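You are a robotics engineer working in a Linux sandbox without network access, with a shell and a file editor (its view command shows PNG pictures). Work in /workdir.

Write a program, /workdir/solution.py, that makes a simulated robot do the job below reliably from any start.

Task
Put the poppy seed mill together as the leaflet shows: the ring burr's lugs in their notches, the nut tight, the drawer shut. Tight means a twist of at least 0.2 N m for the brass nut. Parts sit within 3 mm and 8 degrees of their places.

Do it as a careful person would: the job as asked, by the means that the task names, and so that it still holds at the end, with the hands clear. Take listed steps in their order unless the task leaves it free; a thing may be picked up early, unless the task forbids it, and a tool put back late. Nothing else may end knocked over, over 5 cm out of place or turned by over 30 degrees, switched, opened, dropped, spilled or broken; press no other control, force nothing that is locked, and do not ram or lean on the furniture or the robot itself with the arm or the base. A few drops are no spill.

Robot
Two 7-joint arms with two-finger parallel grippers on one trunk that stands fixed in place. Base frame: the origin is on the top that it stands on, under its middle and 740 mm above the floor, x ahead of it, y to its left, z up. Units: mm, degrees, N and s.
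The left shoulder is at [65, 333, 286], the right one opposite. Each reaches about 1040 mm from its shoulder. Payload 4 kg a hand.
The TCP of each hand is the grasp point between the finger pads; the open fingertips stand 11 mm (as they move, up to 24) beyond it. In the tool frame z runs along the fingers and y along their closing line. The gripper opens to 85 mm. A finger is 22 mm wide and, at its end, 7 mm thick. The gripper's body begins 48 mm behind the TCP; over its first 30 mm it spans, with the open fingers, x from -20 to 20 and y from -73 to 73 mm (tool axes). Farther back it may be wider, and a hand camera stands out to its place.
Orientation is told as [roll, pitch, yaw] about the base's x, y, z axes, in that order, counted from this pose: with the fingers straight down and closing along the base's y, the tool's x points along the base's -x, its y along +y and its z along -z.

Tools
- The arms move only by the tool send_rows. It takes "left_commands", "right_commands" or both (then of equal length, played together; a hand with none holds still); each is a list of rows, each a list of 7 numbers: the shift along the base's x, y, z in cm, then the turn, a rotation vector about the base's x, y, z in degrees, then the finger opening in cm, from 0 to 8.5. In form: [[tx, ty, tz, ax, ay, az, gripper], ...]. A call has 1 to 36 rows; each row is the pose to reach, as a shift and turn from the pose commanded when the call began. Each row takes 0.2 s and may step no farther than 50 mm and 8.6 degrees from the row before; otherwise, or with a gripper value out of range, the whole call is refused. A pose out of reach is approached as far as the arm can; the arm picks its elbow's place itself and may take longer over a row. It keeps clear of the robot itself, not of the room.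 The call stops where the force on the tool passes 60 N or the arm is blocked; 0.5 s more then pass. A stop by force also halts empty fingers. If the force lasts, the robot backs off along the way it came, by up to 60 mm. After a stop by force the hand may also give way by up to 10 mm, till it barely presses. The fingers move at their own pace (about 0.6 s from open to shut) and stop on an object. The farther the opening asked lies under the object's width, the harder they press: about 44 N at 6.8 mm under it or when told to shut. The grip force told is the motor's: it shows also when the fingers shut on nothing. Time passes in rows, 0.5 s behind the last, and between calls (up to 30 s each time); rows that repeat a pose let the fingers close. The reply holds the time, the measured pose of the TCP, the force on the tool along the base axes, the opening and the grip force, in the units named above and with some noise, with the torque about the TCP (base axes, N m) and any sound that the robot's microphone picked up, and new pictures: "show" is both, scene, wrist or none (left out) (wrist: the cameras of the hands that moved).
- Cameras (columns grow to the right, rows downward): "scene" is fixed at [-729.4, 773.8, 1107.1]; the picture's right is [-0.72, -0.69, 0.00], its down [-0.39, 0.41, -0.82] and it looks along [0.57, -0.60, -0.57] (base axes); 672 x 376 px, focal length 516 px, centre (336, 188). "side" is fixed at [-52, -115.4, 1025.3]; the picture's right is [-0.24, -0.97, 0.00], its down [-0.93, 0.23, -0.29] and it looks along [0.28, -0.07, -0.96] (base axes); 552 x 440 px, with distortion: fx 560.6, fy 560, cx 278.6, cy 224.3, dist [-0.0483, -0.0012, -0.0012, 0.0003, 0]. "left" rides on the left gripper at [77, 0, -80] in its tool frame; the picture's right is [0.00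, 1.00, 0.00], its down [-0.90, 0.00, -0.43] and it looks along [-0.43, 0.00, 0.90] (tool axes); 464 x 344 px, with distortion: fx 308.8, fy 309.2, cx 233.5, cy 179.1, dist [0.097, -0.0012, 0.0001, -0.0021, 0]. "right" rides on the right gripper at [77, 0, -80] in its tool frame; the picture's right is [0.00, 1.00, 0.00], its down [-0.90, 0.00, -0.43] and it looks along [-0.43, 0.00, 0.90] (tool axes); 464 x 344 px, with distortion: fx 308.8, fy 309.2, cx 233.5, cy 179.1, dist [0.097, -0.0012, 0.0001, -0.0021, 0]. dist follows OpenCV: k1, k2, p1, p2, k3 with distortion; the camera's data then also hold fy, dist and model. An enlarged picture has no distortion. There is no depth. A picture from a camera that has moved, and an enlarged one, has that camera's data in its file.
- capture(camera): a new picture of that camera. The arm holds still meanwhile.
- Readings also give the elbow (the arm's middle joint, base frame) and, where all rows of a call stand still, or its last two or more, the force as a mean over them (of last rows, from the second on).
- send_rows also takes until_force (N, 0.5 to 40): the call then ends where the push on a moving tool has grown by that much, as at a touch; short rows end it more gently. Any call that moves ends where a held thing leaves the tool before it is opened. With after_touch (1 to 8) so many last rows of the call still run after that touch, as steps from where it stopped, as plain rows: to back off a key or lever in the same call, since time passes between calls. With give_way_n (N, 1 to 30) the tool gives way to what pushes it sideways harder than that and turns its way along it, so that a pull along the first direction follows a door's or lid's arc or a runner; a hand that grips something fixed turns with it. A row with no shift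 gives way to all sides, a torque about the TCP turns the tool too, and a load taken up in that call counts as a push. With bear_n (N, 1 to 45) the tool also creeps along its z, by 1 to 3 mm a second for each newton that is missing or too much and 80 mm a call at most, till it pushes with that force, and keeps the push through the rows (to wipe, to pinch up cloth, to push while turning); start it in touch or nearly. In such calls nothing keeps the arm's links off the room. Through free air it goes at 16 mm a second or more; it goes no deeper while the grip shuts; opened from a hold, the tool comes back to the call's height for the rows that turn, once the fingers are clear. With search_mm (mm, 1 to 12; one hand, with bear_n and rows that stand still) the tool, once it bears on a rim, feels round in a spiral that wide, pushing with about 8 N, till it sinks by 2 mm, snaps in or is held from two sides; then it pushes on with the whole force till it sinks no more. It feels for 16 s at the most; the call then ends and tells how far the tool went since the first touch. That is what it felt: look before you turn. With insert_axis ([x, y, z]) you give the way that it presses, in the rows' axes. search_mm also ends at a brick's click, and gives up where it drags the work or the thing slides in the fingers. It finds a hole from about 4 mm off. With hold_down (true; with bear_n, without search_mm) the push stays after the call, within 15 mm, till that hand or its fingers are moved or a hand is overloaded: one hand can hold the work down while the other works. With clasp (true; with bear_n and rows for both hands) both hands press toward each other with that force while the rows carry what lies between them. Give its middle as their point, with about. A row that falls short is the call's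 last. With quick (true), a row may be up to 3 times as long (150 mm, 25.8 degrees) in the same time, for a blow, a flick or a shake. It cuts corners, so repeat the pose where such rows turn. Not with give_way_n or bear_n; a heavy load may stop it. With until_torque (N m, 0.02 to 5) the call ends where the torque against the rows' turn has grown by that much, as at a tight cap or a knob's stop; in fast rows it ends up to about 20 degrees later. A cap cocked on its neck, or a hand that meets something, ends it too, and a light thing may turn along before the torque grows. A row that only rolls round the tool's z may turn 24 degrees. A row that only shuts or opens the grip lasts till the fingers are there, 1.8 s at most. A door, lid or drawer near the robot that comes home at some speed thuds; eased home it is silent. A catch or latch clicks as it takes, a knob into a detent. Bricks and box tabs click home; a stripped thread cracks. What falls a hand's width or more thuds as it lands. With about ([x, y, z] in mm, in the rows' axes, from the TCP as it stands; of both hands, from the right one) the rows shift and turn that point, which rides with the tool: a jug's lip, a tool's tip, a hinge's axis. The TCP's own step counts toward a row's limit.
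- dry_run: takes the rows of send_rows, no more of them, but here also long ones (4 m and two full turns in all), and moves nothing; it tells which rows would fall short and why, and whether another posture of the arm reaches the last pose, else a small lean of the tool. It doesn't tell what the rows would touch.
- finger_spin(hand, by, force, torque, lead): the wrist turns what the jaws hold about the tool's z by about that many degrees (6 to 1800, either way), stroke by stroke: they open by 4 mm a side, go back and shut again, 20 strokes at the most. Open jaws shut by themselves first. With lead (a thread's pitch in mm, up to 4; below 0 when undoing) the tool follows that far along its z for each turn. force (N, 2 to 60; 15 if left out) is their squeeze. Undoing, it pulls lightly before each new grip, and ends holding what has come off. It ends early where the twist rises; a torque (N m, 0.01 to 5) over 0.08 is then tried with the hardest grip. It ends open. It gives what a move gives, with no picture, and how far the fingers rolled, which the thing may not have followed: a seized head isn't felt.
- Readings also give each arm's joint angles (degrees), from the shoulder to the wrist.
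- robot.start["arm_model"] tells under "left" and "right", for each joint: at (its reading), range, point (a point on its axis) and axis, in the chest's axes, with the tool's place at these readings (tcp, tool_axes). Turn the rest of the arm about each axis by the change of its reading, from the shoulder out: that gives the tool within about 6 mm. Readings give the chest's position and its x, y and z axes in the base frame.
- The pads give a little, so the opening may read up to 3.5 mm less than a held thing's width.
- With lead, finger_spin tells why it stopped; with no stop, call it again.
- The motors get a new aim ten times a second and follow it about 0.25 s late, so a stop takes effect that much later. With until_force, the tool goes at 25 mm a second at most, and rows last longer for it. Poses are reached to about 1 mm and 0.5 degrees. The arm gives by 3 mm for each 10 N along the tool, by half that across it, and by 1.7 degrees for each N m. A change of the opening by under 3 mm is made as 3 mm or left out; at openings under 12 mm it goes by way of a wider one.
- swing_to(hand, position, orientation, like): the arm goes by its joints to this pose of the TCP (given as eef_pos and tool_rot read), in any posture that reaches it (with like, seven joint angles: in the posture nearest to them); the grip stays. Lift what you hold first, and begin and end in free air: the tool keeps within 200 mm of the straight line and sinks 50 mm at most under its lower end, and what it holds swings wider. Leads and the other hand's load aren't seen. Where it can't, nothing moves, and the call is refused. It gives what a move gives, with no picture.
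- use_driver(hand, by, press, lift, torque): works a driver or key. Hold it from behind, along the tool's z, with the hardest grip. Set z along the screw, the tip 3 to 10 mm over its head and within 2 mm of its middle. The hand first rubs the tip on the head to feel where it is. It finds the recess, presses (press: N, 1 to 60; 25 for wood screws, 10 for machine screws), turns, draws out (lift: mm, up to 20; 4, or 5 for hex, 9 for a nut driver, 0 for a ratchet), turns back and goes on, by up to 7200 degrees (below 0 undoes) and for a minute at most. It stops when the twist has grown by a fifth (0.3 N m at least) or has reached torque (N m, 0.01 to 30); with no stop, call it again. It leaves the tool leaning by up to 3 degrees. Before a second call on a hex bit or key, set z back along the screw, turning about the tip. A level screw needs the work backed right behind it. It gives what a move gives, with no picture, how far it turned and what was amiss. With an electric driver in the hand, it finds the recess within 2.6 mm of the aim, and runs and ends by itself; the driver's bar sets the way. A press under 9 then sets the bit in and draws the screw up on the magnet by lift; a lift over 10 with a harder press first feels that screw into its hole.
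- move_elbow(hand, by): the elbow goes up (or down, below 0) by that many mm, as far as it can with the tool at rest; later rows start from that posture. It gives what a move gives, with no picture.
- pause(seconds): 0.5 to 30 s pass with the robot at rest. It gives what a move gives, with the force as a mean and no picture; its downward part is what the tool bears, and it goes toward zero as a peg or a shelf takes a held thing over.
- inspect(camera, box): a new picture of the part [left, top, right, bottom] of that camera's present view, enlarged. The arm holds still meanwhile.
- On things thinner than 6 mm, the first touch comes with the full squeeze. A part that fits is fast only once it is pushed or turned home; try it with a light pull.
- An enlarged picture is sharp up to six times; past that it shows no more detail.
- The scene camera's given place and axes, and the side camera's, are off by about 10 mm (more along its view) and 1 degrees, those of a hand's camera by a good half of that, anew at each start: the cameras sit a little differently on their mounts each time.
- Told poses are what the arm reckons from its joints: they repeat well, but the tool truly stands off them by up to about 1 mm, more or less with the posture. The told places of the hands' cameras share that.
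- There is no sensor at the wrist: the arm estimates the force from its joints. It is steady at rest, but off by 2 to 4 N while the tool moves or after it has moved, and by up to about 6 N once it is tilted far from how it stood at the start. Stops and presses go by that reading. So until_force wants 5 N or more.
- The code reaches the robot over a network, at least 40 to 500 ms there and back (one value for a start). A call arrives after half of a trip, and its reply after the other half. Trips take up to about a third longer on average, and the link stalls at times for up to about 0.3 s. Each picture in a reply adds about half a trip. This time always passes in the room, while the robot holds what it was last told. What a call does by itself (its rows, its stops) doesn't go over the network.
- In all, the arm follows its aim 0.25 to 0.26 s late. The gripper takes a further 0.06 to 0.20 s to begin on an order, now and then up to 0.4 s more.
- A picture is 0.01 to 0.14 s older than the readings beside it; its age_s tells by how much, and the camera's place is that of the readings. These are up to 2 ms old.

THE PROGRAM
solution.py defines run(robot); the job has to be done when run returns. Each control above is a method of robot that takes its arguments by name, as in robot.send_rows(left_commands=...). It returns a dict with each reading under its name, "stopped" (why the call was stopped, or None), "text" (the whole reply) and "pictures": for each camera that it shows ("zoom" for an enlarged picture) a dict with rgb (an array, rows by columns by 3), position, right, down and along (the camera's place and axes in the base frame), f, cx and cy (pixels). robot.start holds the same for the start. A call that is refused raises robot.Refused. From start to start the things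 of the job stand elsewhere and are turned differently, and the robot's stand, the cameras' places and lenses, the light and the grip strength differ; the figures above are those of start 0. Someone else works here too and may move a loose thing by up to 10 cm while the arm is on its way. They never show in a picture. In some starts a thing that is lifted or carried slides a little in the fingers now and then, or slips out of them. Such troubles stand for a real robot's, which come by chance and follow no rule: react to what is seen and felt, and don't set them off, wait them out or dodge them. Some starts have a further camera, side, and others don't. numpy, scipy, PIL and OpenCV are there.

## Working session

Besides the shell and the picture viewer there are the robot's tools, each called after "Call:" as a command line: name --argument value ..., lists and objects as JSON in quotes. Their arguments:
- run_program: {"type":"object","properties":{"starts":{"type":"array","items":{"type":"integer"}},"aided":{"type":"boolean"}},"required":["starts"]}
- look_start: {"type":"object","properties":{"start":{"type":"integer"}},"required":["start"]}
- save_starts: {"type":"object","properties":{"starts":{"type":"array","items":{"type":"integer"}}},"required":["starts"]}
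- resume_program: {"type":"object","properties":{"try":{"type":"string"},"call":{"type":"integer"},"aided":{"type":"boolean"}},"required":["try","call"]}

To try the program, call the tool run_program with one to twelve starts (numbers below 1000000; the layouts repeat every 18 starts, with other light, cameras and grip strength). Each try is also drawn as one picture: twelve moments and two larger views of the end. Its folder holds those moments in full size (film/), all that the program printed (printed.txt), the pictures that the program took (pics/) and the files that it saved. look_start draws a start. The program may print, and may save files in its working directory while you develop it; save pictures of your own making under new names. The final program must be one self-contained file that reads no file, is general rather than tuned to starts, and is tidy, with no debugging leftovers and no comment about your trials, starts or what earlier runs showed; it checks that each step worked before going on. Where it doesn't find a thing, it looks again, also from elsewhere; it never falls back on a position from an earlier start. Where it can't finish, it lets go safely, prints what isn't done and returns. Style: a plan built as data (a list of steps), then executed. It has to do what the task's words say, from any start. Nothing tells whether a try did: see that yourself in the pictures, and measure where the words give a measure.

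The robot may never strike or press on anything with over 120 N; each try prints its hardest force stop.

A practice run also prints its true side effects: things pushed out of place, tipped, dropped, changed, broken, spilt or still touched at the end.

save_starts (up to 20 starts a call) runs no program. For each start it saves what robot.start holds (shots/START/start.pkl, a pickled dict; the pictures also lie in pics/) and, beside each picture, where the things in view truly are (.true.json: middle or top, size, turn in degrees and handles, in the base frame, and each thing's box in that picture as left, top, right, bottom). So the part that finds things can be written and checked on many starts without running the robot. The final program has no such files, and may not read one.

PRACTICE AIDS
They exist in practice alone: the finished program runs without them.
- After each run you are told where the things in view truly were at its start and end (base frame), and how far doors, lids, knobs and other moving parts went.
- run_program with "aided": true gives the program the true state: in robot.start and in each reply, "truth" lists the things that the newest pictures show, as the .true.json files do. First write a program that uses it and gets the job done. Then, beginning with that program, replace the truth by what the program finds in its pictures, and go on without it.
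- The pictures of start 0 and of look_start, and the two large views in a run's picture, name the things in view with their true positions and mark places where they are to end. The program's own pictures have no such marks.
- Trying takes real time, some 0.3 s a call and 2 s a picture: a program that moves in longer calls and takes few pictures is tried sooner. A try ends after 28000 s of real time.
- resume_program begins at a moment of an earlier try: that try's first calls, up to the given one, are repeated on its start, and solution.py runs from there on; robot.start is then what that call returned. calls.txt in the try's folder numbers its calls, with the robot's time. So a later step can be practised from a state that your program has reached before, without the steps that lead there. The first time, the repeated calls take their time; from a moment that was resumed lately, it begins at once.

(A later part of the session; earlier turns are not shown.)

```bash
cd /workdir && ls && wc -l src/*.py && cat lg.sh b.sh build.sh && ls runs 2>/dev/null | tail -20
```

```text
b.sh
base0.py
base1.py
build.sh
core.py
dev.py
dev_util.py
e1.py
ev.py
fit2.py
fitdev.py
fits.py
geo.py
kin.py
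lg.sh
m1.py
m10.py
m11.py
m2.py
m3.py
m4.py
m5.py
m6.py
m7.py
m8.py
m9.py
mont.py
o1.txt
o2.txt
offline.py
p1.py
p2.py
p3.py
p4.py
p5.py
pics
runs
shots
show.py
solution.py
src
src_028
start0
sub.py
t1.py
t10.py
t2.py
t3.py
t4.py
t5.py
t6.py
t7.py
t8.py
t9.py
trace.py
v
x1.py
  152 src/a_geometry.py
  157 src/b_shapes.py
  393 src/c_vision.py
  163 src/d_arm.py
   81 src/e_world.py
  211 src/f_planner.py
  204 src/g_job.py
  310 src/h_work.py
   69 src/i_plan.py
 1740 total
#!/bin/bash
# lg.sh run [from-pattern] [lines]
sed 's/np.float64//g; s/send_rows stopped in//; s/the force on the tool changed by as much as was asked/FORCE/; s/ hand)//' /workdir/runs/$1/log.txt | awk -v p="${2:-==}" 'f||$0~p{f=1;print}' | head -${3:-150} | cut -c1-170
#!/bin/bash
# build dev.py (offline) and a traced solution.py; optional args: run-folder step-index for resuming
cd /workdir; ./build.sh dev_util.py && cp solution.py dev.py && ./build.sh dev_util.py trace.py $EXTRA
if [ -n "$1" ]; then echo "RESUME = ('$1', $2)" >> solution.py; python3 -c "
import pickle,dev; print('resume call', pickle.load(open('runs/$1/state%02d.pkl'%$2,'rb'))['call'])"; fi
python3 -c "import solution"
#!/bin/bash
# usage: build.sh [devtail.py]   -> core.py (for offline import) and solution.py
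cd /workdir; cat src/*.py > core.py; cp core.py solution.py; for f in "$@"; do cat $f >> solution.py; done
028_start184
028_start186
028_start187
028_start191
028_start193
028_start194
028_start197
029_start187
030_start360
030_start361
030_start362
030_start363
030_start364
030_start365
030_start366
030_start367
030_start368
030_start369
030_start370
030_start371
```

```bash
cd /workdir && cat src/h_work.py src/i_plan.py
```

```text
# ------------------------------------------------------------------------------ handling the parts

TOUCH = 8.0                         # the push at which a guarded move stops
SEATED, SHUT = 2.5, 2.0             # how near to its seat a part, and the drawer, has to be seen
NUT_GRIP_Z, NUT_WIDTH = CRANK_TOP + 3.5, 26.0
THREAD_TURN = 6 * 360               # from the start of the thread to the nut's seat
STROKE, STROKE_TWIST = 240, 0.35    # a stroke on the nut, and the twist in N m that ends it
PROOFS = [(120, 0.35), (30, 0.22)]  # turns and twists to prove it tight; a weak grip slips at the first
PUSH_PATH = [*range(102, 70, -8), *range(70, 6, -4), *np.arange(6, -4.1, -1.25)]


@dataclass
class Load:
    """A part in the fingers."""
    shape: Shape
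    grasped: np.ndarray             # its pose in the tool's frame when it was grasped
    pose: np.ndarray                # the same as last seen
    score: float                    # how well it showed when it was grasped
    width: float

    @property
    def sphere(self):
        return np.array([[*self.shape.centre(self.pose), self.shape.size]])


class Job(Lookout):
    """Takes the parts from the table and fits them."""

    def __init__(self, robot):
        super().__init__(robot)
        self.load, self.failed_grasps, self.mishap_at = None, [], TABLE_STATIONS[0]
        self.mishaps = (Setback, robot.Refused, ValueError, cv2.error)

    @property
    def holding(self):
        return self.load is not None and self.arm.width > self.load.width - 2.5

    def check_grip(self):
        if not self.holding:
            raise Setback(f"the {self.load.shape.name} slipped out of the fingers")

    def feel_to(self, pose, pace=5.0):
        """Move the load toward a pose of the tool until it touches; gives what is left of the way."""
        self.arm.go(pose, pace, until_force=TOUCH)
        self.check_grip()
        return (pose - self.arm.pose)[:3, 3]

    def take(self, shape, transfer, way_out=30 * UP):
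        """Grasp a part and draw it clear of where it stands, on the table or on the mill."""
        arm, grip, on_table = transfer.arm, transfer.grip, shape in self.bench.loose
        self.use(arm)
        arm.grip(grip.opening)
        self.failed_grasps.append(transfer.source @ transfer.spin @ grip.tool)
        self.travel(self.failed_grasps[-1] @ shift(z=-HOVER))
        pose = (self.sight(shape) if on_table else transfer.source) @ transfer.spin
        tool = pose @ grip.tool
        self.bench.loose.pop(shape, None)
        arm.settle(tool @ shift(z=-42))
        arm.go(tool, 5, until_force=TOUCH)
        if np.linalg.norm((tool - arm.pose)[:3, 3]) > 3.5:
            arm.go(tool @ shift(z=-HOVER))
            raise Setback(f"the fingers did not get round the {shape.name}")
        arm.grip(0)
        if not max(grip.width - 4, 1.5) < arm.width < grip.width + 3.5:
            self.let_go(grip.opening)
            raise Setback(f"the fingers shut on something else than the {shape.name}")
        pose, score = follow_push(arm.look(shape.centre(pose), shape.size + 10), shape, pose,
                                  arm.pads[:3, 3], self.bench.things())
        self.load = Load(shape, invert(arm.pose) @ pose, invert(arm.pose) @ pose, score, arm.width)
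        arm.move(way_out, pace=6)
        try:
            self.check_grip()
            self.sight_load()
        except Setback:
            if on_table and self.holding:
                self.put_down(pose)
            raise
        self.failed_grasps.pop()

    def sight_load(self):
        """Measure the part in the fingers. One view cannot tell a long slide well enough."""
        arm, load = self.arm, self.load
        grasped, pads = arm.pose @ load.grasped, arm.pads
        view = arm.look(load.shape.centre(grasped), load.shape.size + 12)
        pose, score = follow_slide(view, load.shape, grasped, pads, self.bench.things())
        slide = np.linalg.norm((pose @ invert(grasped) @ pads - pads)[:3, 3])
        if slide > LEAST_SLIDE or score < min(0.45, 0.7 * load.score):
            raise Setback(f"the {load.shape.name} has slid in the fingers")
        load.pose = invert(arm.pose) @ pose

    def let_go(self, opening):
        self.load = None
        self.arm.grip(max(opening, 14))
        self.arm.reach(self.arm.pose @ shift(z=-35))

    def put_down(self, goal):
        """Lower the load on to the table, to a pose right below it."""
        self.feel_to(moved(goal @ invert(self.load.pose), -4 * UP))
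        self.bench.loose[self.load.shape] = goal
        self.let_go(self.load.width + 10)

    def set_down(self, goals):
        """Stand the load on the table, at the handiest of the goal poses."""
        load, tools = self.load, goals @ invert(self.load.pose)
        costs, _ = path_costs(self.bench, self.arm, load.shape, place_paths(tools, -UP, 0, 45),
                              load.width + 10, 14)
        self.travel(moved(tools[costs.argmin()], 60 * UP), load.sphere)
        self.put_down(goals[costs.argmin()])

    def relocate(self, shape, transfer):
        self.take(shape, transfer)
        self.set_down(transfer.goal[None])

    def ease(self, shape, grips, onward):
        """Move a part elsewhere if `onward`, which plans its next move from a pose, finds it awkward."""
        direct = onward(self.bench.loose[shape])
        if not direct or direct.cost > AWKWARD:
            transfer = plan_setting_down(self.bench, self.ready_arms, shape, grips, onward, self.failed_grasps)
            if transfer and (not direct or transfer.cost < direct.cost - 1):
                self.relocate(shape, transfer)

    def make_handy(self, part, earlier=()):
        """See that a part stands upright, and where it is easy to fit once the earlier ones are in."""
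        shape, bench = part.shape, self.bench

        def righting(pose):
            return plan_righting(bench.with_loose(shape, pose), self.ready_arms, part, self.failed_grasps)

        def fitting(pose):
            later = bench.with_fitted(earlier).with_loose(shape, pose)
            return plan_fitting(later, self.ready_arms, part, self.failed_grasps)

        if shape not in bench.loose:
            self.find_again(shape, self.mishap_at)
        if lean(bench.loose[shape]) > TIPPED:
            self.ease(shape, part.side_grips, righting)
            transfer = righting(bench.loose[shape])
            if not transfer:
                raise DeadEnd(f"there is no room to stand the {shape.name} up")
            self.relocate(shape, transfer)
        self.ease(shape, part.grips, fitting)

    def insert(self, part, seat):
        """Bring the load to where it is let go; `seat` is its pose in the mill's frame."""
        arm, load, mill = self.arm, self.load, self.bench.mill
        way = mill[:3, :3] @ part.way

        def tool(back, trial=part.trials[0]):
            return moved(mill @ seat @ shift(*trial[:3]) @ turn("z", trial[3]) @ invert(load.pose), -way * back)

        def sight():
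            self.sight_load()
            view = arm.look(carry(mill, np.array([part.focus]))[0], 75)
            return self.sight_mill(view, [(arm.pose @ load.pose, load.shape.solids)])

        self.travel(raised(tool(part.entry)), load.sphere)
        self.sight_load()
        self.feel_to(tool(part.entry))
        try:
            arm.settle(tool(part.entry))
            for trial in part.trials:
                self.feel_to(tool(part.mouth, trial))
                mill = sight()
                arm.settle(tool(part.mouth, trial))
                press = 3.0 if part.release == part.rest else 0.0
                if self.feel_to(tool(part.release - press, trial), 3) @ way - press < (2.5 if press else 1.3):
                    return
            raise Setback(f"the {load.shape.name} does not go in")
        except Setback:
            if self.holding:
                arm.move(way * ((tool(part.entry) - arm.pose)[:3, 3] @ way), pace=8)
            raise

    def check_seat(self, part):
        """Note a part as fitted if it is on its seat; gives its pose if it is stuck short of that."""
        back, pose = self.sight_on_mill(part) or (np.inf, None)
        if back > part.rest + SEATED:
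            return pose
        self.bench.fitted[part.shape] = part.seat
        return None

    def fit(self, part):
        shape, bench = part.shape, self.bench
        stuck = None if shape in bench.loose or shape in bench.fitted else self.check_seat(part)
        if shape in bench.fitted:
            return
        if stuck is None:
            self.make_handy(part)
        transfer = plan_fitting(bench if stuck is None else bench.with_loose(shape, stuck),
                                self.ready_arms, part, self.failed_grasps)
        if not transfer:
            bench.loose.pop(shape, None)
            raise Setback(f"there is no room to grasp the {shape.name}")
        seat, way = invert(bench.mill) @ transfer.goal, bench.mill[:3, :3] @ part.way
        if stuck is None:
            self.take(shape, transfer)
        else:
            self.take(shape, transfer, -way * (part.entry - (transfer.goal - stuck)[:3, 3] @ way))
        self.insert(part, seat)
        self.let_go(self.load.width + 9)
        self.check_seat(part)
        if shape not in bench.fitted:
            raise Setback(f"the {shape.name} is not on its seat")

    def check_home(self, part, tolerance):
        """Tell whether a fitted part is all the way home; it is fitted anew if it is not there at all."""
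        found = self.sight_on_mill(part)
        if not found:
            del self.bench.fitted[part.shape]
        return found is not None and found[0] < tolerance

    def straddle_nut(self, stroke):
        """Bring the open fingers round the nut, with the wrist wound back for a stroke."""
        choices = []
        for arm in self.ready_arms:
            tools = (self.mill_for[arm.side] @ shift(z=NUT_GRIP_Z + fingertips(NUT_WIDTH))
                     @ NUT.spins @ FINGERS_DOWN)
            joints, margins = postures(arm, tools)
            best = np.abs(joints[:, 6] * arm.chain.roll_sense + stroke / 2).argmin()
            choices.append((min(margins[best], 30), arm, tools[best]))
        _, arm, tool = max(choices, key=lambda item: item[0])
        self.use(arm)
        self.travel(raised(tool))
        if abs(arm.width - NUT_WIDTH - 10) > 3:
            arm.grip(NUT_WIDTH + 10)
        arm.go(tool, 5, until_force=TOUCH)
        if arm.pose[2, 3] > tool[2, 3] + 4:
            raise Setback("the fingers did not get round the nut")
        arm.settle(tool)
        return arm

    def turn_nut(self):
        """Give the nut one stroke; tells whether a rising twist ended it."""
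        arm = self.straddle_nut(STROKE)
        arm.grip(0)
        if arm.width < NUT_WIDTH - 5:
            del self.bench.fitted[NUT]
            self.let_go(NUT_WIDTH + 10)
            raise Setback("the nut is not on the thread")
        stopped = arm.send(np.outer(np.linspace(0, 1, 31)[1:], [0, 0, 0, 0, 0, -STROKE]), until_torque=STROKE_TWIST)
        arm.grip(NUT_WIDTH + 10)
        return bool(stopped)

    def nut_is_tight(self):
        """Try the nut with a measured twist."""
        for degrees, twist in PROOFS:
            arm = self.straddle_nut(degrees)
            reply = arm.read(self.robot.finger_spin(hand=arm.side, by=degrees, force=30, torque=twist, lead=0.01))
            if "torque" in (reply["stopped"] or ""):
                return True
        return False

    def tighten(self, part):
        self.fit(part)
        tight = any((self.turn_nut() or turned >= THREAD_TURN) and self.nut_is_tight()
                    for turned in range(STROKE, 2 * THREAD_TURN, STROKE))
        if not (self.check_home(part, SEATED) and tight):
            raise Setback("the nut is not tight")

    def shut(self, part):
        """Push the drawer home by its knob. The fingers rise with it as it rights itself on the sill."""
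        self.fit(part)
        plan = plan_pushing(self.bench, self.ready_arms, part)
        if not plan:
            raise DeadEnd("there is no room to push the drawer")
        arm, tool = plan
        self.use(arm)
        way, home = self.bench.mill[:3, :3] @ part.way, self.bench.mill @ tool
        path = np.array([moved(home, -way * back - UP * knob_sag(back)) for back in PUSH_PATH])
        arm.grip(0)
        self.travel(moved(path[0], 50 * UP))
        arm.go(path[0], 5, until_force=TOUCH)
        arm.send(np.c_[(path - arm.pose)[:, :3, 3], np.zeros((len(path), 3))], until_force=1.5 * TOUCH)
        arm.move(-15 * way)
        self.let_go(0)
        arm.grip(WIDE_OPEN)
        if not self.check_home(part, SHUT):
            raise Setback("the drawer is not shut")

    def recover(self):
        """Put down what is held, and get the hand clear."""
        arm = self.arm
        if self.holding:
            with suppress(*self.mishaps):
                self.set_down(standing_places(self.bench, self.ready_arms, self.load.shape))
            self.mishap_at = arm.pose[:2, 3]
        if self.holding:
            arm.move((20 - arm.pose[2, 3]) * UP, pace=8, until_force=TOUCH)
            self.let_go(self.load.width + 10)
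        self.load = None
        arm.go(raised(arm.pose))
        arm.grip(WIDE_OPEN)

    def carry_out(self, step):
        """Do a step, trying again after a setback; tells whether it got done."""
        for _ in range(step.tries):
            try:
                step.action(self, *step.arguments)
                return True
            except self.mishaps as mishap:
                print(f"{step.what}: {mishap}")
                if self.arm:
                    self.mishap_at = self.arm.pose[:2, 3]
                    with suppress(*self.mishaps):
                        self.recover()
                if isinstance(mishap, DeadEnd):
                    break
        return False


# -------------------------------------------------------------------------------------- the plan

SHAFT_TRIALS = [(0, 0, 0, 0), (0, 0, 0, 0), (1, 0, 0, 1.5), (-1, 0, 0, -1.5), (0, 1, 0, 0), (0, -1, 0, 0),
                (2, 0, 0, -2.5), (-2, 0, 0, 2.5)]
DRAWER_TRIALS = [(0, aside, up, 0) for aside, up in
                 ((0, 1.5), (0, 3), (0, 0), (1.2, 1.5), (-1.2, 1.5), (1.2, 3.5), (-1.2, 3.5), (0, -1.5))]


def on_shaft(shape, z, yaw, grips, close_fit, release, rest=0.0, side_grips=()):
    """A part that goes down the shaft to the height z; its close fit begins at `close_fit`."""
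    return Part(shape, shift(z=z) @ turn("z", yaw), grips, SHAFT_TIP + 10 - z, close_fit + 4 - z, release, rest,
                SHAFT_TRIALS, landmark=shape.middle, focus=(0, 0, 85), side_grips=side_grips)


WASHER_PART = on_shaft(WASHER, DECK, 0, pinches(23, 1.5), SHOULDER, 29)
CONE_PART = on_shaft(CONE, DECK + 8, 0, pinches(38, 1.5), SHOULDER, 22)
RING_PART = on_shaft(RING, DECK, 90, pinches(57, 26, range(0, 180, 15)), HOUSING_TOP, 6)
FUNNEL_PART = on_shaft(FUNNEL, DECK + 24, 0, wall_pinches((0, 20, -20)), DECK + 36, 0,
                       side_grips=wall_pinches((20, -20, 35, -35)))
CRANK_PART = on_shaft(CRANK, SHOULDER, -90,
                      pinches(22, 2, (0, 180)) + pinches(22, 2, (-30, 30, 150, 210), cost=1.5), HEX_TOP, 0,
                      side_grips=lying_crank_pinches())
NUT_PART = on_shaft(NUT, CRANK_TOP, 0, pinches(NUT_WIDTH, 2), SHAFT_TIP, 6, 6)
DRAWER_PART = Part(DRAWER, shift(OPENING_X, 0, SILL), pinches(59, 14, (0, 180), 24) + plate_pinches(),
                   entry=DRAWER_LENGTH + 14, mouth=DRAWER_LENGTH + 7, release=64, rest=DRAWER_LENGTH,
                   trials=DRAWER_TRIALS, landmark=(-35, 0, 30), focus=(OPENING_X, 0, 40),
                   way=(1, 0, 0), sags=(0, 3.5, 7))
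ORDER = [WASHER_PART, CONE_PART, RING_PART, FUNNEL_PART, CRANK_PART, NUT_PART, DRAWER_PART]


@dataclass
class Step:
    what: str
    action: Callable
    arguments: tuple = ()
    tries: int = 12


PLAN = [
    Step("find the mill", Job.find_mill, tries=2),
    Step("calibrate the hand cameras", Job.calibrate_cameras, tries=2),
    Step("find the parts", Job.survey, tries=2),
    Step("make sure the crank can be got at later", Job.make_handy, (CRANK_PART, ORDER[:4])),
    Step("make sure the nut can be got at later", Job.make_handy, (NUT_PART, ORDER[:5])),
    Step("put the thrust washer on the shaft", Job.fit, (WASHER_PART,)),
    Step("put the cone burr on the shaft", Job.fit, (CONE_PART,)),
    Step("set the ring burr's lugs in their notches", Job.fit, (RING_PART,)),
    Step("set the funnel on the ring burr", Job.fit, (FUNNEL_PART,)),
    Step("put the crank on the shaft's hexagon", Job.fit, (CRANK_PART,)),
    Step("put the nut on the thread", Job.fit, (NUT_PART,)),
    Step("screw the nut tight", Job.tighten, (NUT_PART,), tries=4),
    Step("put the drawer in its opening", Job.fit, (DRAWER_PART,)),
    Step("push the drawer shut", Job.shut, (DRAWER_PART,), tries=6),
]


def run(robot):
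    job = Job(robot)
    for index, step in enumerate(PLAN):
        if not job.carry_out(step):
            print("Not done: " + "; ".join(undone.what for undone in PLAN[index:]) + ".")
            break
    else:
        print("The mill is put together.")
    if job.arm:
        with suppress(*job.mishaps):
            job.park(job.arm)
```

```bash
cd /workdir && cat src/e_world.py src/f_planner.py
```

```text
# ------------------------------------------------------------------------------- obstacles

def hand_spheres(opening):
    """The hand as spheres (x, y, z, radius) in the tool frame."""
    tip, gap = fingertips(opening), opening / 2
    pads = [(x, gap + 3.5, tip - 3.5, 3.5) for x in (-8.5, -3, 3, 8.5)]
    pads += [(x, gap + r, tip - back, r) for back, r in ((11, 5), (21, 6), (31, 7)) for x in (r - 12, 12 - r)]
    links = [(x, y, z, r) for x in (-7, 7) for y, z, r in (
        (gap + 16, tip - 50, 13), (gap / 2 + 33, tip / 2 - 62, 13), (min(gap + 35, 58), -76, 15))]
    links += [(0, 24, -68, 20), (0, 24, -92, 20), (78, 12, -94, 21), (55, 28, -149, 24)]
    middle = [(0, 0, -67, 20), (0, 0, -120, 39), (0, 0, -160, 42), (0, 0, -210, 47), (0, 0, -260, 47),
              (-44, 0, -98, 21), (48, 0, -105, 16), (55, 0, -149, 24)]
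    flip = [1, -1, 1, 1]
    return np.vstack([pads, np.multiply(pads, flip), links, np.multiply(links, flip), middle])


TRANSIT = 240.0
PARKING = {"left": (300, 570, 400), "right": (230, -625, 400)}
TRUNK = [(shift(), [rod(50, 0, 45), rod(30, 0, 105), box((-110, 75), (-27, 27), (88, 105))]),
         (shift(-6, 0, 105) @ turn("y", -13), [rod(24, 0, 700)])]
UPPER_ARMS = {"left": (shift(60, 330), [rod(52, 0, 760)]), "right": (shift(60, -330), [rod(52, 0, 760)])}
EASEL = [Solid([(-0.82, 0, 0.57), UP, (-1, 0, 0), (0, 1, 0), (0, -1, 0)], [4, 270, 4, 250, 250])]


def clearance(bodies, poses, spheres):
    """The least gap between spheres that ride on each pose and the bodies."""
    return (distance_to(bodies, carry(poses, spheres[:, :3])) - spheres[:, 3]).min(-1)


def postures(arm, poses):
    """Joint angles for tool poses, and the play left to the joints' ends and to the robot's body."""
    joints, margin = arm.chain.inverse(poses)
    links = arm.chain.forward(joints)[1][:, 2:6]
    links = np.hstack([links, (links[:, 1:] + links[:, :-1]) / 2])
    body = TRUNK + [upper_arm for side, upper_arm in UPPER_ARMS.items() if side != arm.side]
    return joints, np.minimum(margin, (distance_to(body, links).min(1) - 64) / 1.2)


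def raised(poses):
    """The poses lifted to the transit height, where they lie below it."""
    return moved(poses, np.maximum(TRANSIT - poses[..., 2, 3:], 0) * UP)


@dataclass
class Bench:
    """What is known to stand on the table. The easel and fitted parts are in the mill's frame."""
    mill: np.ndarray = None
    easel: np.ndarray = field(default_factory=lambda: shift(78))
    loose: dict = field(default_factory=dict)
    fitted: dict = field(default_factory=dict)
    work_area: np.ndarray = None    # the hull of where the job's things stood: a, b, c of its sides

    def with_loose(self, shape, pose):
        return replace(self, loose={**self.loose, shape: pose})

    def with_fitted(self, parts):
        fitted = self.fitted | {part.shape: part.seat for part in parts}
        return replace(self, fitted=fitted,
                       loose={shape: pose for shape, pose in self.loose.items() if shape not in fitted})

    def mark_work_area(self):
        rims = [carry(pose, circle(0.8 * shape.size, 0, 12, *shape.middle[:2])[:, :3])
                for shape, pose in {MILL: self.mill, **self.loose}.items()]
        self.work_area = ConvexHull(np.vstack(rims)[:, :2]).equations

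    def beyond_work_area(self, points):
        """How far points lie outside the work area, where other things may stand."""
        return (points[..., :2] @ self.work_area[:, :2].T + self.work_area[:, 2]).max(-1)

    def things(self, but=None):
        placed = {} if self.mill is None else {MILL: self.mill}
        placed |= self.loose | {shape: self.mill @ seat for shape, seat in self.fitted.items()}
        return [(pose, shape.solids) for shape, pose in placed.items() if shape is not but]

    def obstacles(self, arm, but=None):
        parked = [(shift(x, y, z), [rod(110, -30, 500)]) for side, (x, y, z) in PARKING.items()
                  if side != arm.side]
        behind = [] if self.mill is None else [(self.mill @ self.easel, EASEL)]
        return [*self.things(but), *TRUNK, *UPPER_ARMS.values(), *parked, *behind]


# ---------------------------------------------------------------------------- choosing a grasp

HOVER = 75.0
TILTS = (0, 12, -12, 25, -25, 35, -35)
AWKWARD = 9.0                       # above this cost a part is first moved to a handier place


@dataclass(eq=False)
class Grip:
    tool: np.ndarray                # the tool's pose in the part's frame
    width: float
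    cost: float

    @property
    def opening(self):
        return min(self.width + 12, WIDE_OPEN)


def pinches(width, low, yaws=(0,), x=0.0, cost=0.0):
    """Grips from above, across a part, with the fingertips `low` over its underside."""
    return [Grip(shift(x) @ turn("z", yaw)
                 @ shift(-np.clip(tilt / 4, -5, 5), 0, low + 11 * abs(np.sin(np.radians(tilt))))
                 @ turn("y", tilt) @ FINGERS_DOWN @ shift(z=-fingertips(width)), width, cost + (tilt / 15) ** 2)
            for yaw in yaws for tilt in TILTS]


def lying_crank_pinches():
    """Slanting grips on the knob, which suit the crank lying and standing; and grips on its lying arm."""
    on_knob = [Grip(shift(CRANK_ARM, 0, 27) @ turn("x", side * slant) @ turn("z", yaw) @ FINGERS_DOWN
                    @ shift(z=2.5 - fingertips(22.5)), 22.5, (slant - 42) ** 2 / 200)
               for side in (-1, 1) for yaw in (90, 270) for slant in (22, 32, 42, 52, 60)]
    on_arm = [Grip(shift(35, 0, 6) @ turn("x", roll) @ turn("z", yaw) @ turn("y", tilt) @ FINGERS_DOWN
                   @ shift(z=5 - abs(tilt) / 6 - fingertips(7)), 7.0, (tilt / 15) ** 2)
              for roll in (-90, 90) for yaw in (0, 180) for tilt in TILTS[:5]]
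    return on_knob + on_arm


def wall_pinches(tilts):
    """Grips on the funnel's sloping wall."""
    return [Grip(shift(45.75, 0, 40) @ turn("y", 29) @ turn("z", yaw) @ turn("y", tilt) @ FINGERS_DOWN
                 @ shift(z=20 - abs(tilt) / 6 - fingertips(4)), 4.0, abs(tilt) / 12)
            for yaw in (90, 270) for tilt in tilts]


def plate_pinches():
    """Grips on the top of the drawer's front plate, just clear of its knob."""
    return [Grip(shift(-4, 0, KNOB_Z) @ turn("x", tilt) @ turn("z", yaw) @ FINGERS_DOWN
                 @ shift(z=-10.5 - fingertips(8)), 8.0, 2 + (tilt / 25) ** 2)
            for yaw in (90, 270) for tilt in TILTS]


def knob_touches():
    """Tool poses in the drawer's frame at which the tip of the shut fingers touches its knob."""
    return np.array([shift(KNOB_END, 0, KNOB_Z + 2.5) @ turn("x", roll) @ turn("y", -tilt) @ shift(-11)
                     @ turn("z", yaw) @ FINGERS_DOWN @ shift(z=-fingertips(0))
                     for roll in (0, 15, -15, 30, -30) for tilt in (12, 18, 24) for yaw in (0, 180)])


def knob_sag(back):
    """How far the knob hangs low, at the most, with the drawer wedged in the play of its opening."""
    return min(4.5 * (back + 24) / max(DRAWER_LENGTH + 4 - back, 1), 15)


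@dataclass(eq=False)
class Part:
    """A part and how it goes into the mill; distances count back from its seat along `way`."""
    shape: Shape
    seat: np.ndarray                # its pose in the mill's frame
    grips: list
    entry: float                    # where it is still well clear of the mill
    mouth: float                    # just before its close fit begins
    release: float                  # where the fingers let go of it
    rest: float                     # where, at the farthest, it then has to stand
    trials: list                    # the offsets (x, y, z, turn) from its seat to try in turn
    landmark: tuple                 # the point of it to look at once it is fitted
    focus: tuple                    # the point of the mill to look at while it goes in
    way: tuple = (0, 0, -1)
    sags: tuple = (0,)              # the angles at which it may hang when it is part of the way in
    side_grips: tuple = ()          # the grips for it when it has fallen over


@dataclass(eq=False)
class Transfer:
    """A way to take a part to a goal."""
    cost: float
    arm: Arm
    grip: Grip
    source: np.ndarray
    spin: np.ndarray
    goal: np.ndarray


def path_costs(bench, arm, shape, paths, opening, wanted_gap):
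    """How ill each path of tool poses (n, k, 4, 4) suits the arm, and the wrist's roll on it.

    The cost is infinite if the path cannot be taken. Its last four poses span the arm's postures.
    """
    spheres = hand_spheres(opening)
    gap = clearance(bench.obstacles(arm, shape), paths, spheres).min(1)
    points = carry(paths, spheres[:, :3])
    astray = np.minimum(bench.beyond_work_area(points), 100 - points[..., 2]) + spheres[:, 3]
    margin, roll = np.full(len(paths), -1.0), np.zeros(len(paths))
    clear = np.flatnonzero((gap > 1.5) & ((points[..., 2] - spheres[:, 3]).min((1, 2)) > 0.5))
    if len(clear):
        joints, margins = postures(arm, paths[clear, -4:].reshape(-1, 4, 4))
        margin[clear], roll[clear] = margins.reshape(-1, 4).min(1), joints[::4, 6]
    cost = (6 * np.maximum(1 - gap / wanted_gap, 0) ** 2 + np.maximum(25 - margin, 0) ** 2 / 100
            + np.maximum(astray.max((1, 2)) - 25, 0) / 10)
    return np.where(margin > 4, cost, np.inf), roll


def pick_paths(tools):
    """In along the fingers from the hover, and straight up with the part."""
    hover = tools @ shift(z=-HOVER)
    return np.stack([*[tools @ shift(z=-back) for back in (20, 45)],
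                     *[moved(tools, up * UP) for up in (30, 60, 100)],
                     tools, hover, raised(hover), raised(tools)], 1)


def place_paths(tools, way, near, far):
    """In along the way from `far` to `near`, and out along the fingers and up."""
    line = [moved(tools, -way * back) for back in np.linspace(near, far, 6)]
    out = line[0] @ shift(z=-35)
    return np.stack([*line[1:-1], out, moved(out, 40 * UP),
                     line[0], raised(out), line[-1], raised(line[-1])], 1)


def best_transfer(bench, arms, shape, grips, goals, way, near, far, shunned=()):
    """The cheapest way for one of the arms to take a part to one of the goal poses.

    Shunned are the tool poses of grasps that did not work.
    """
    pose, spins, best = bench.loose[shape], shape.spins, None
    for arm in arms:
        for grip in sorted(grips, key=lambda grip: grip.cost):
            cost = grip.cost + (0 if arm is arms[0] else 0.5)
            if best and cost >= best.cost:
                break
            picks = pose @ spins @ grip.tool
            taking, roll_from = path_costs(bench, arm, shape, pick_paths(picks), grip.opening, 14)
            if np.isinf(taking).all():
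                continue
            for failed in shunned:
                apart = np.linalg.norm((picks - failed)[:, :3] / [0.7, 0.7, 0.7, 12], axis=(1, 2))
                taking += 2 * np.exp(-apart ** 2)
            leaving, roll_to = path_costs(bench, arm, shape, place_paths(goals @ grip.tool, way, near, far),
                                          grip.width + 9, 4)
            costs = cost + taking[:, None] + leaving + np.abs(roll_from[:, None] - roll_to) / 300
            spin, goal = np.unravel_index(costs.argmin(), costs.shape)
            if costs.min() < (best.cost if best else np.inf):
                best = Transfer(costs.min(), arm, grip, pose, spins[spin], goals[goal])
    return best


def plan_fitting(bench, arms, part, shunned=()):
    return best_transfer(bench, arms, part.shape, part.grips, bench.mill @ part.seat @ part.shape.spins,
                         bench.mill[:3, :3] @ part.way, part.release, part.entry, shunned)


def plan_pushing(bench, arms, part):
    """The arm and the tool's last pose for pushing the drawer shut; None if there is no room."""
    tools = bench.mill @ part.seat @ knob_touches()
    paths = place_paths(tools, bench.mill[:3, :3] @ part.way, 0, part.entry)
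    costs = np.array([path_costs(bench, arm, part.shape, paths, 0, 14)[0] + (arm is not arms[0]) / 2
                      for arm in arms]) + np.abs(tools[:, :3, 1] @ UP) * 3
    arm, tool = np.unravel_index(costs.argmin(), costs.shape)
    return (arms[arm], invert(bench.mill) @ tools[tool]) if np.isfinite(costs.min()) else None


def free_spots(bench, arms, shape):
    """Places between the things on the table, the roomiest and handiest first."""
    grid = np.stack(np.meshgrid(np.arange(100, 600, 15.0), np.arange(-700, 700, 15.0), [20.0]), -1)
    grid = grid.reshape(-1, 3)
    grid = grid[bench.beyond_work_area(grid) < -shape.size]
    room = distance_to(bench.obstacles(arms[0], shape), grid) - shape.size
    reach = np.array([np.linalg.norm(grid[:, :2] - arm.chain.points[0][:2], axis=1) for arm in arms])
    merit = np.minimum(room, 70) - np.maximum(np.abs(reach - 450) - 150, 0).sum(0) / 3
    spots = []
    for index in np.argsort(-merit):
        if room[index] > min(15, room.max() / 2) and all(np.linalg.norm(grid[index] - spot) > 70 for spot in spots):
            spots.append(grid[index])
    return [shift(x, y) for x, y, _ in spots[:4]]


def standing_places(bench, arms, shape):
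    """Upright poses on all free spots, turned every way."""
    return np.array([spot @ turn("z", yaw) @ shift(-shape.middle[0])
                     for spot in free_spots(bench, arms, shape) for yaw in range(0, 360, 30)])


def plan_righting(bench, arms, part, shunned=()):
    return best_transfer(bench, arms, part.shape, part.side_grips,
                         standing_places(bench, arms, part.shape), -UP, 0, 45, shunned)


def plan_setting_down(bench, arms, shape, grips, onward, shunned=()):
    """A way to move a part, as it lies, to where its onward move is easy; the cost is that of both."""
    pose, best = bench.loose[shape], None
    lying = moved(pose, -shape.centre(pose) * [1, 1, 0])
    for spot in free_spots(bench, arms, shape):
        for yaw in np.arange(0, 360 if lean(pose) > TIPPED else shape.period or 1, 45):
            goal = spot @ turn("z", yaw) @ lying
            second = onward(goal)
            first = second and best_transfer(bench, arms, shape, grips, goal @ shape.spins, -UP, 0, 45, shunned)
            if first and first.cost + second.cost < (best.cost if best else np.inf):
                best = replace(first, cost=first.cost + second.cost)
        if best and best.cost < AWKWARD:
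            break
    return best
```

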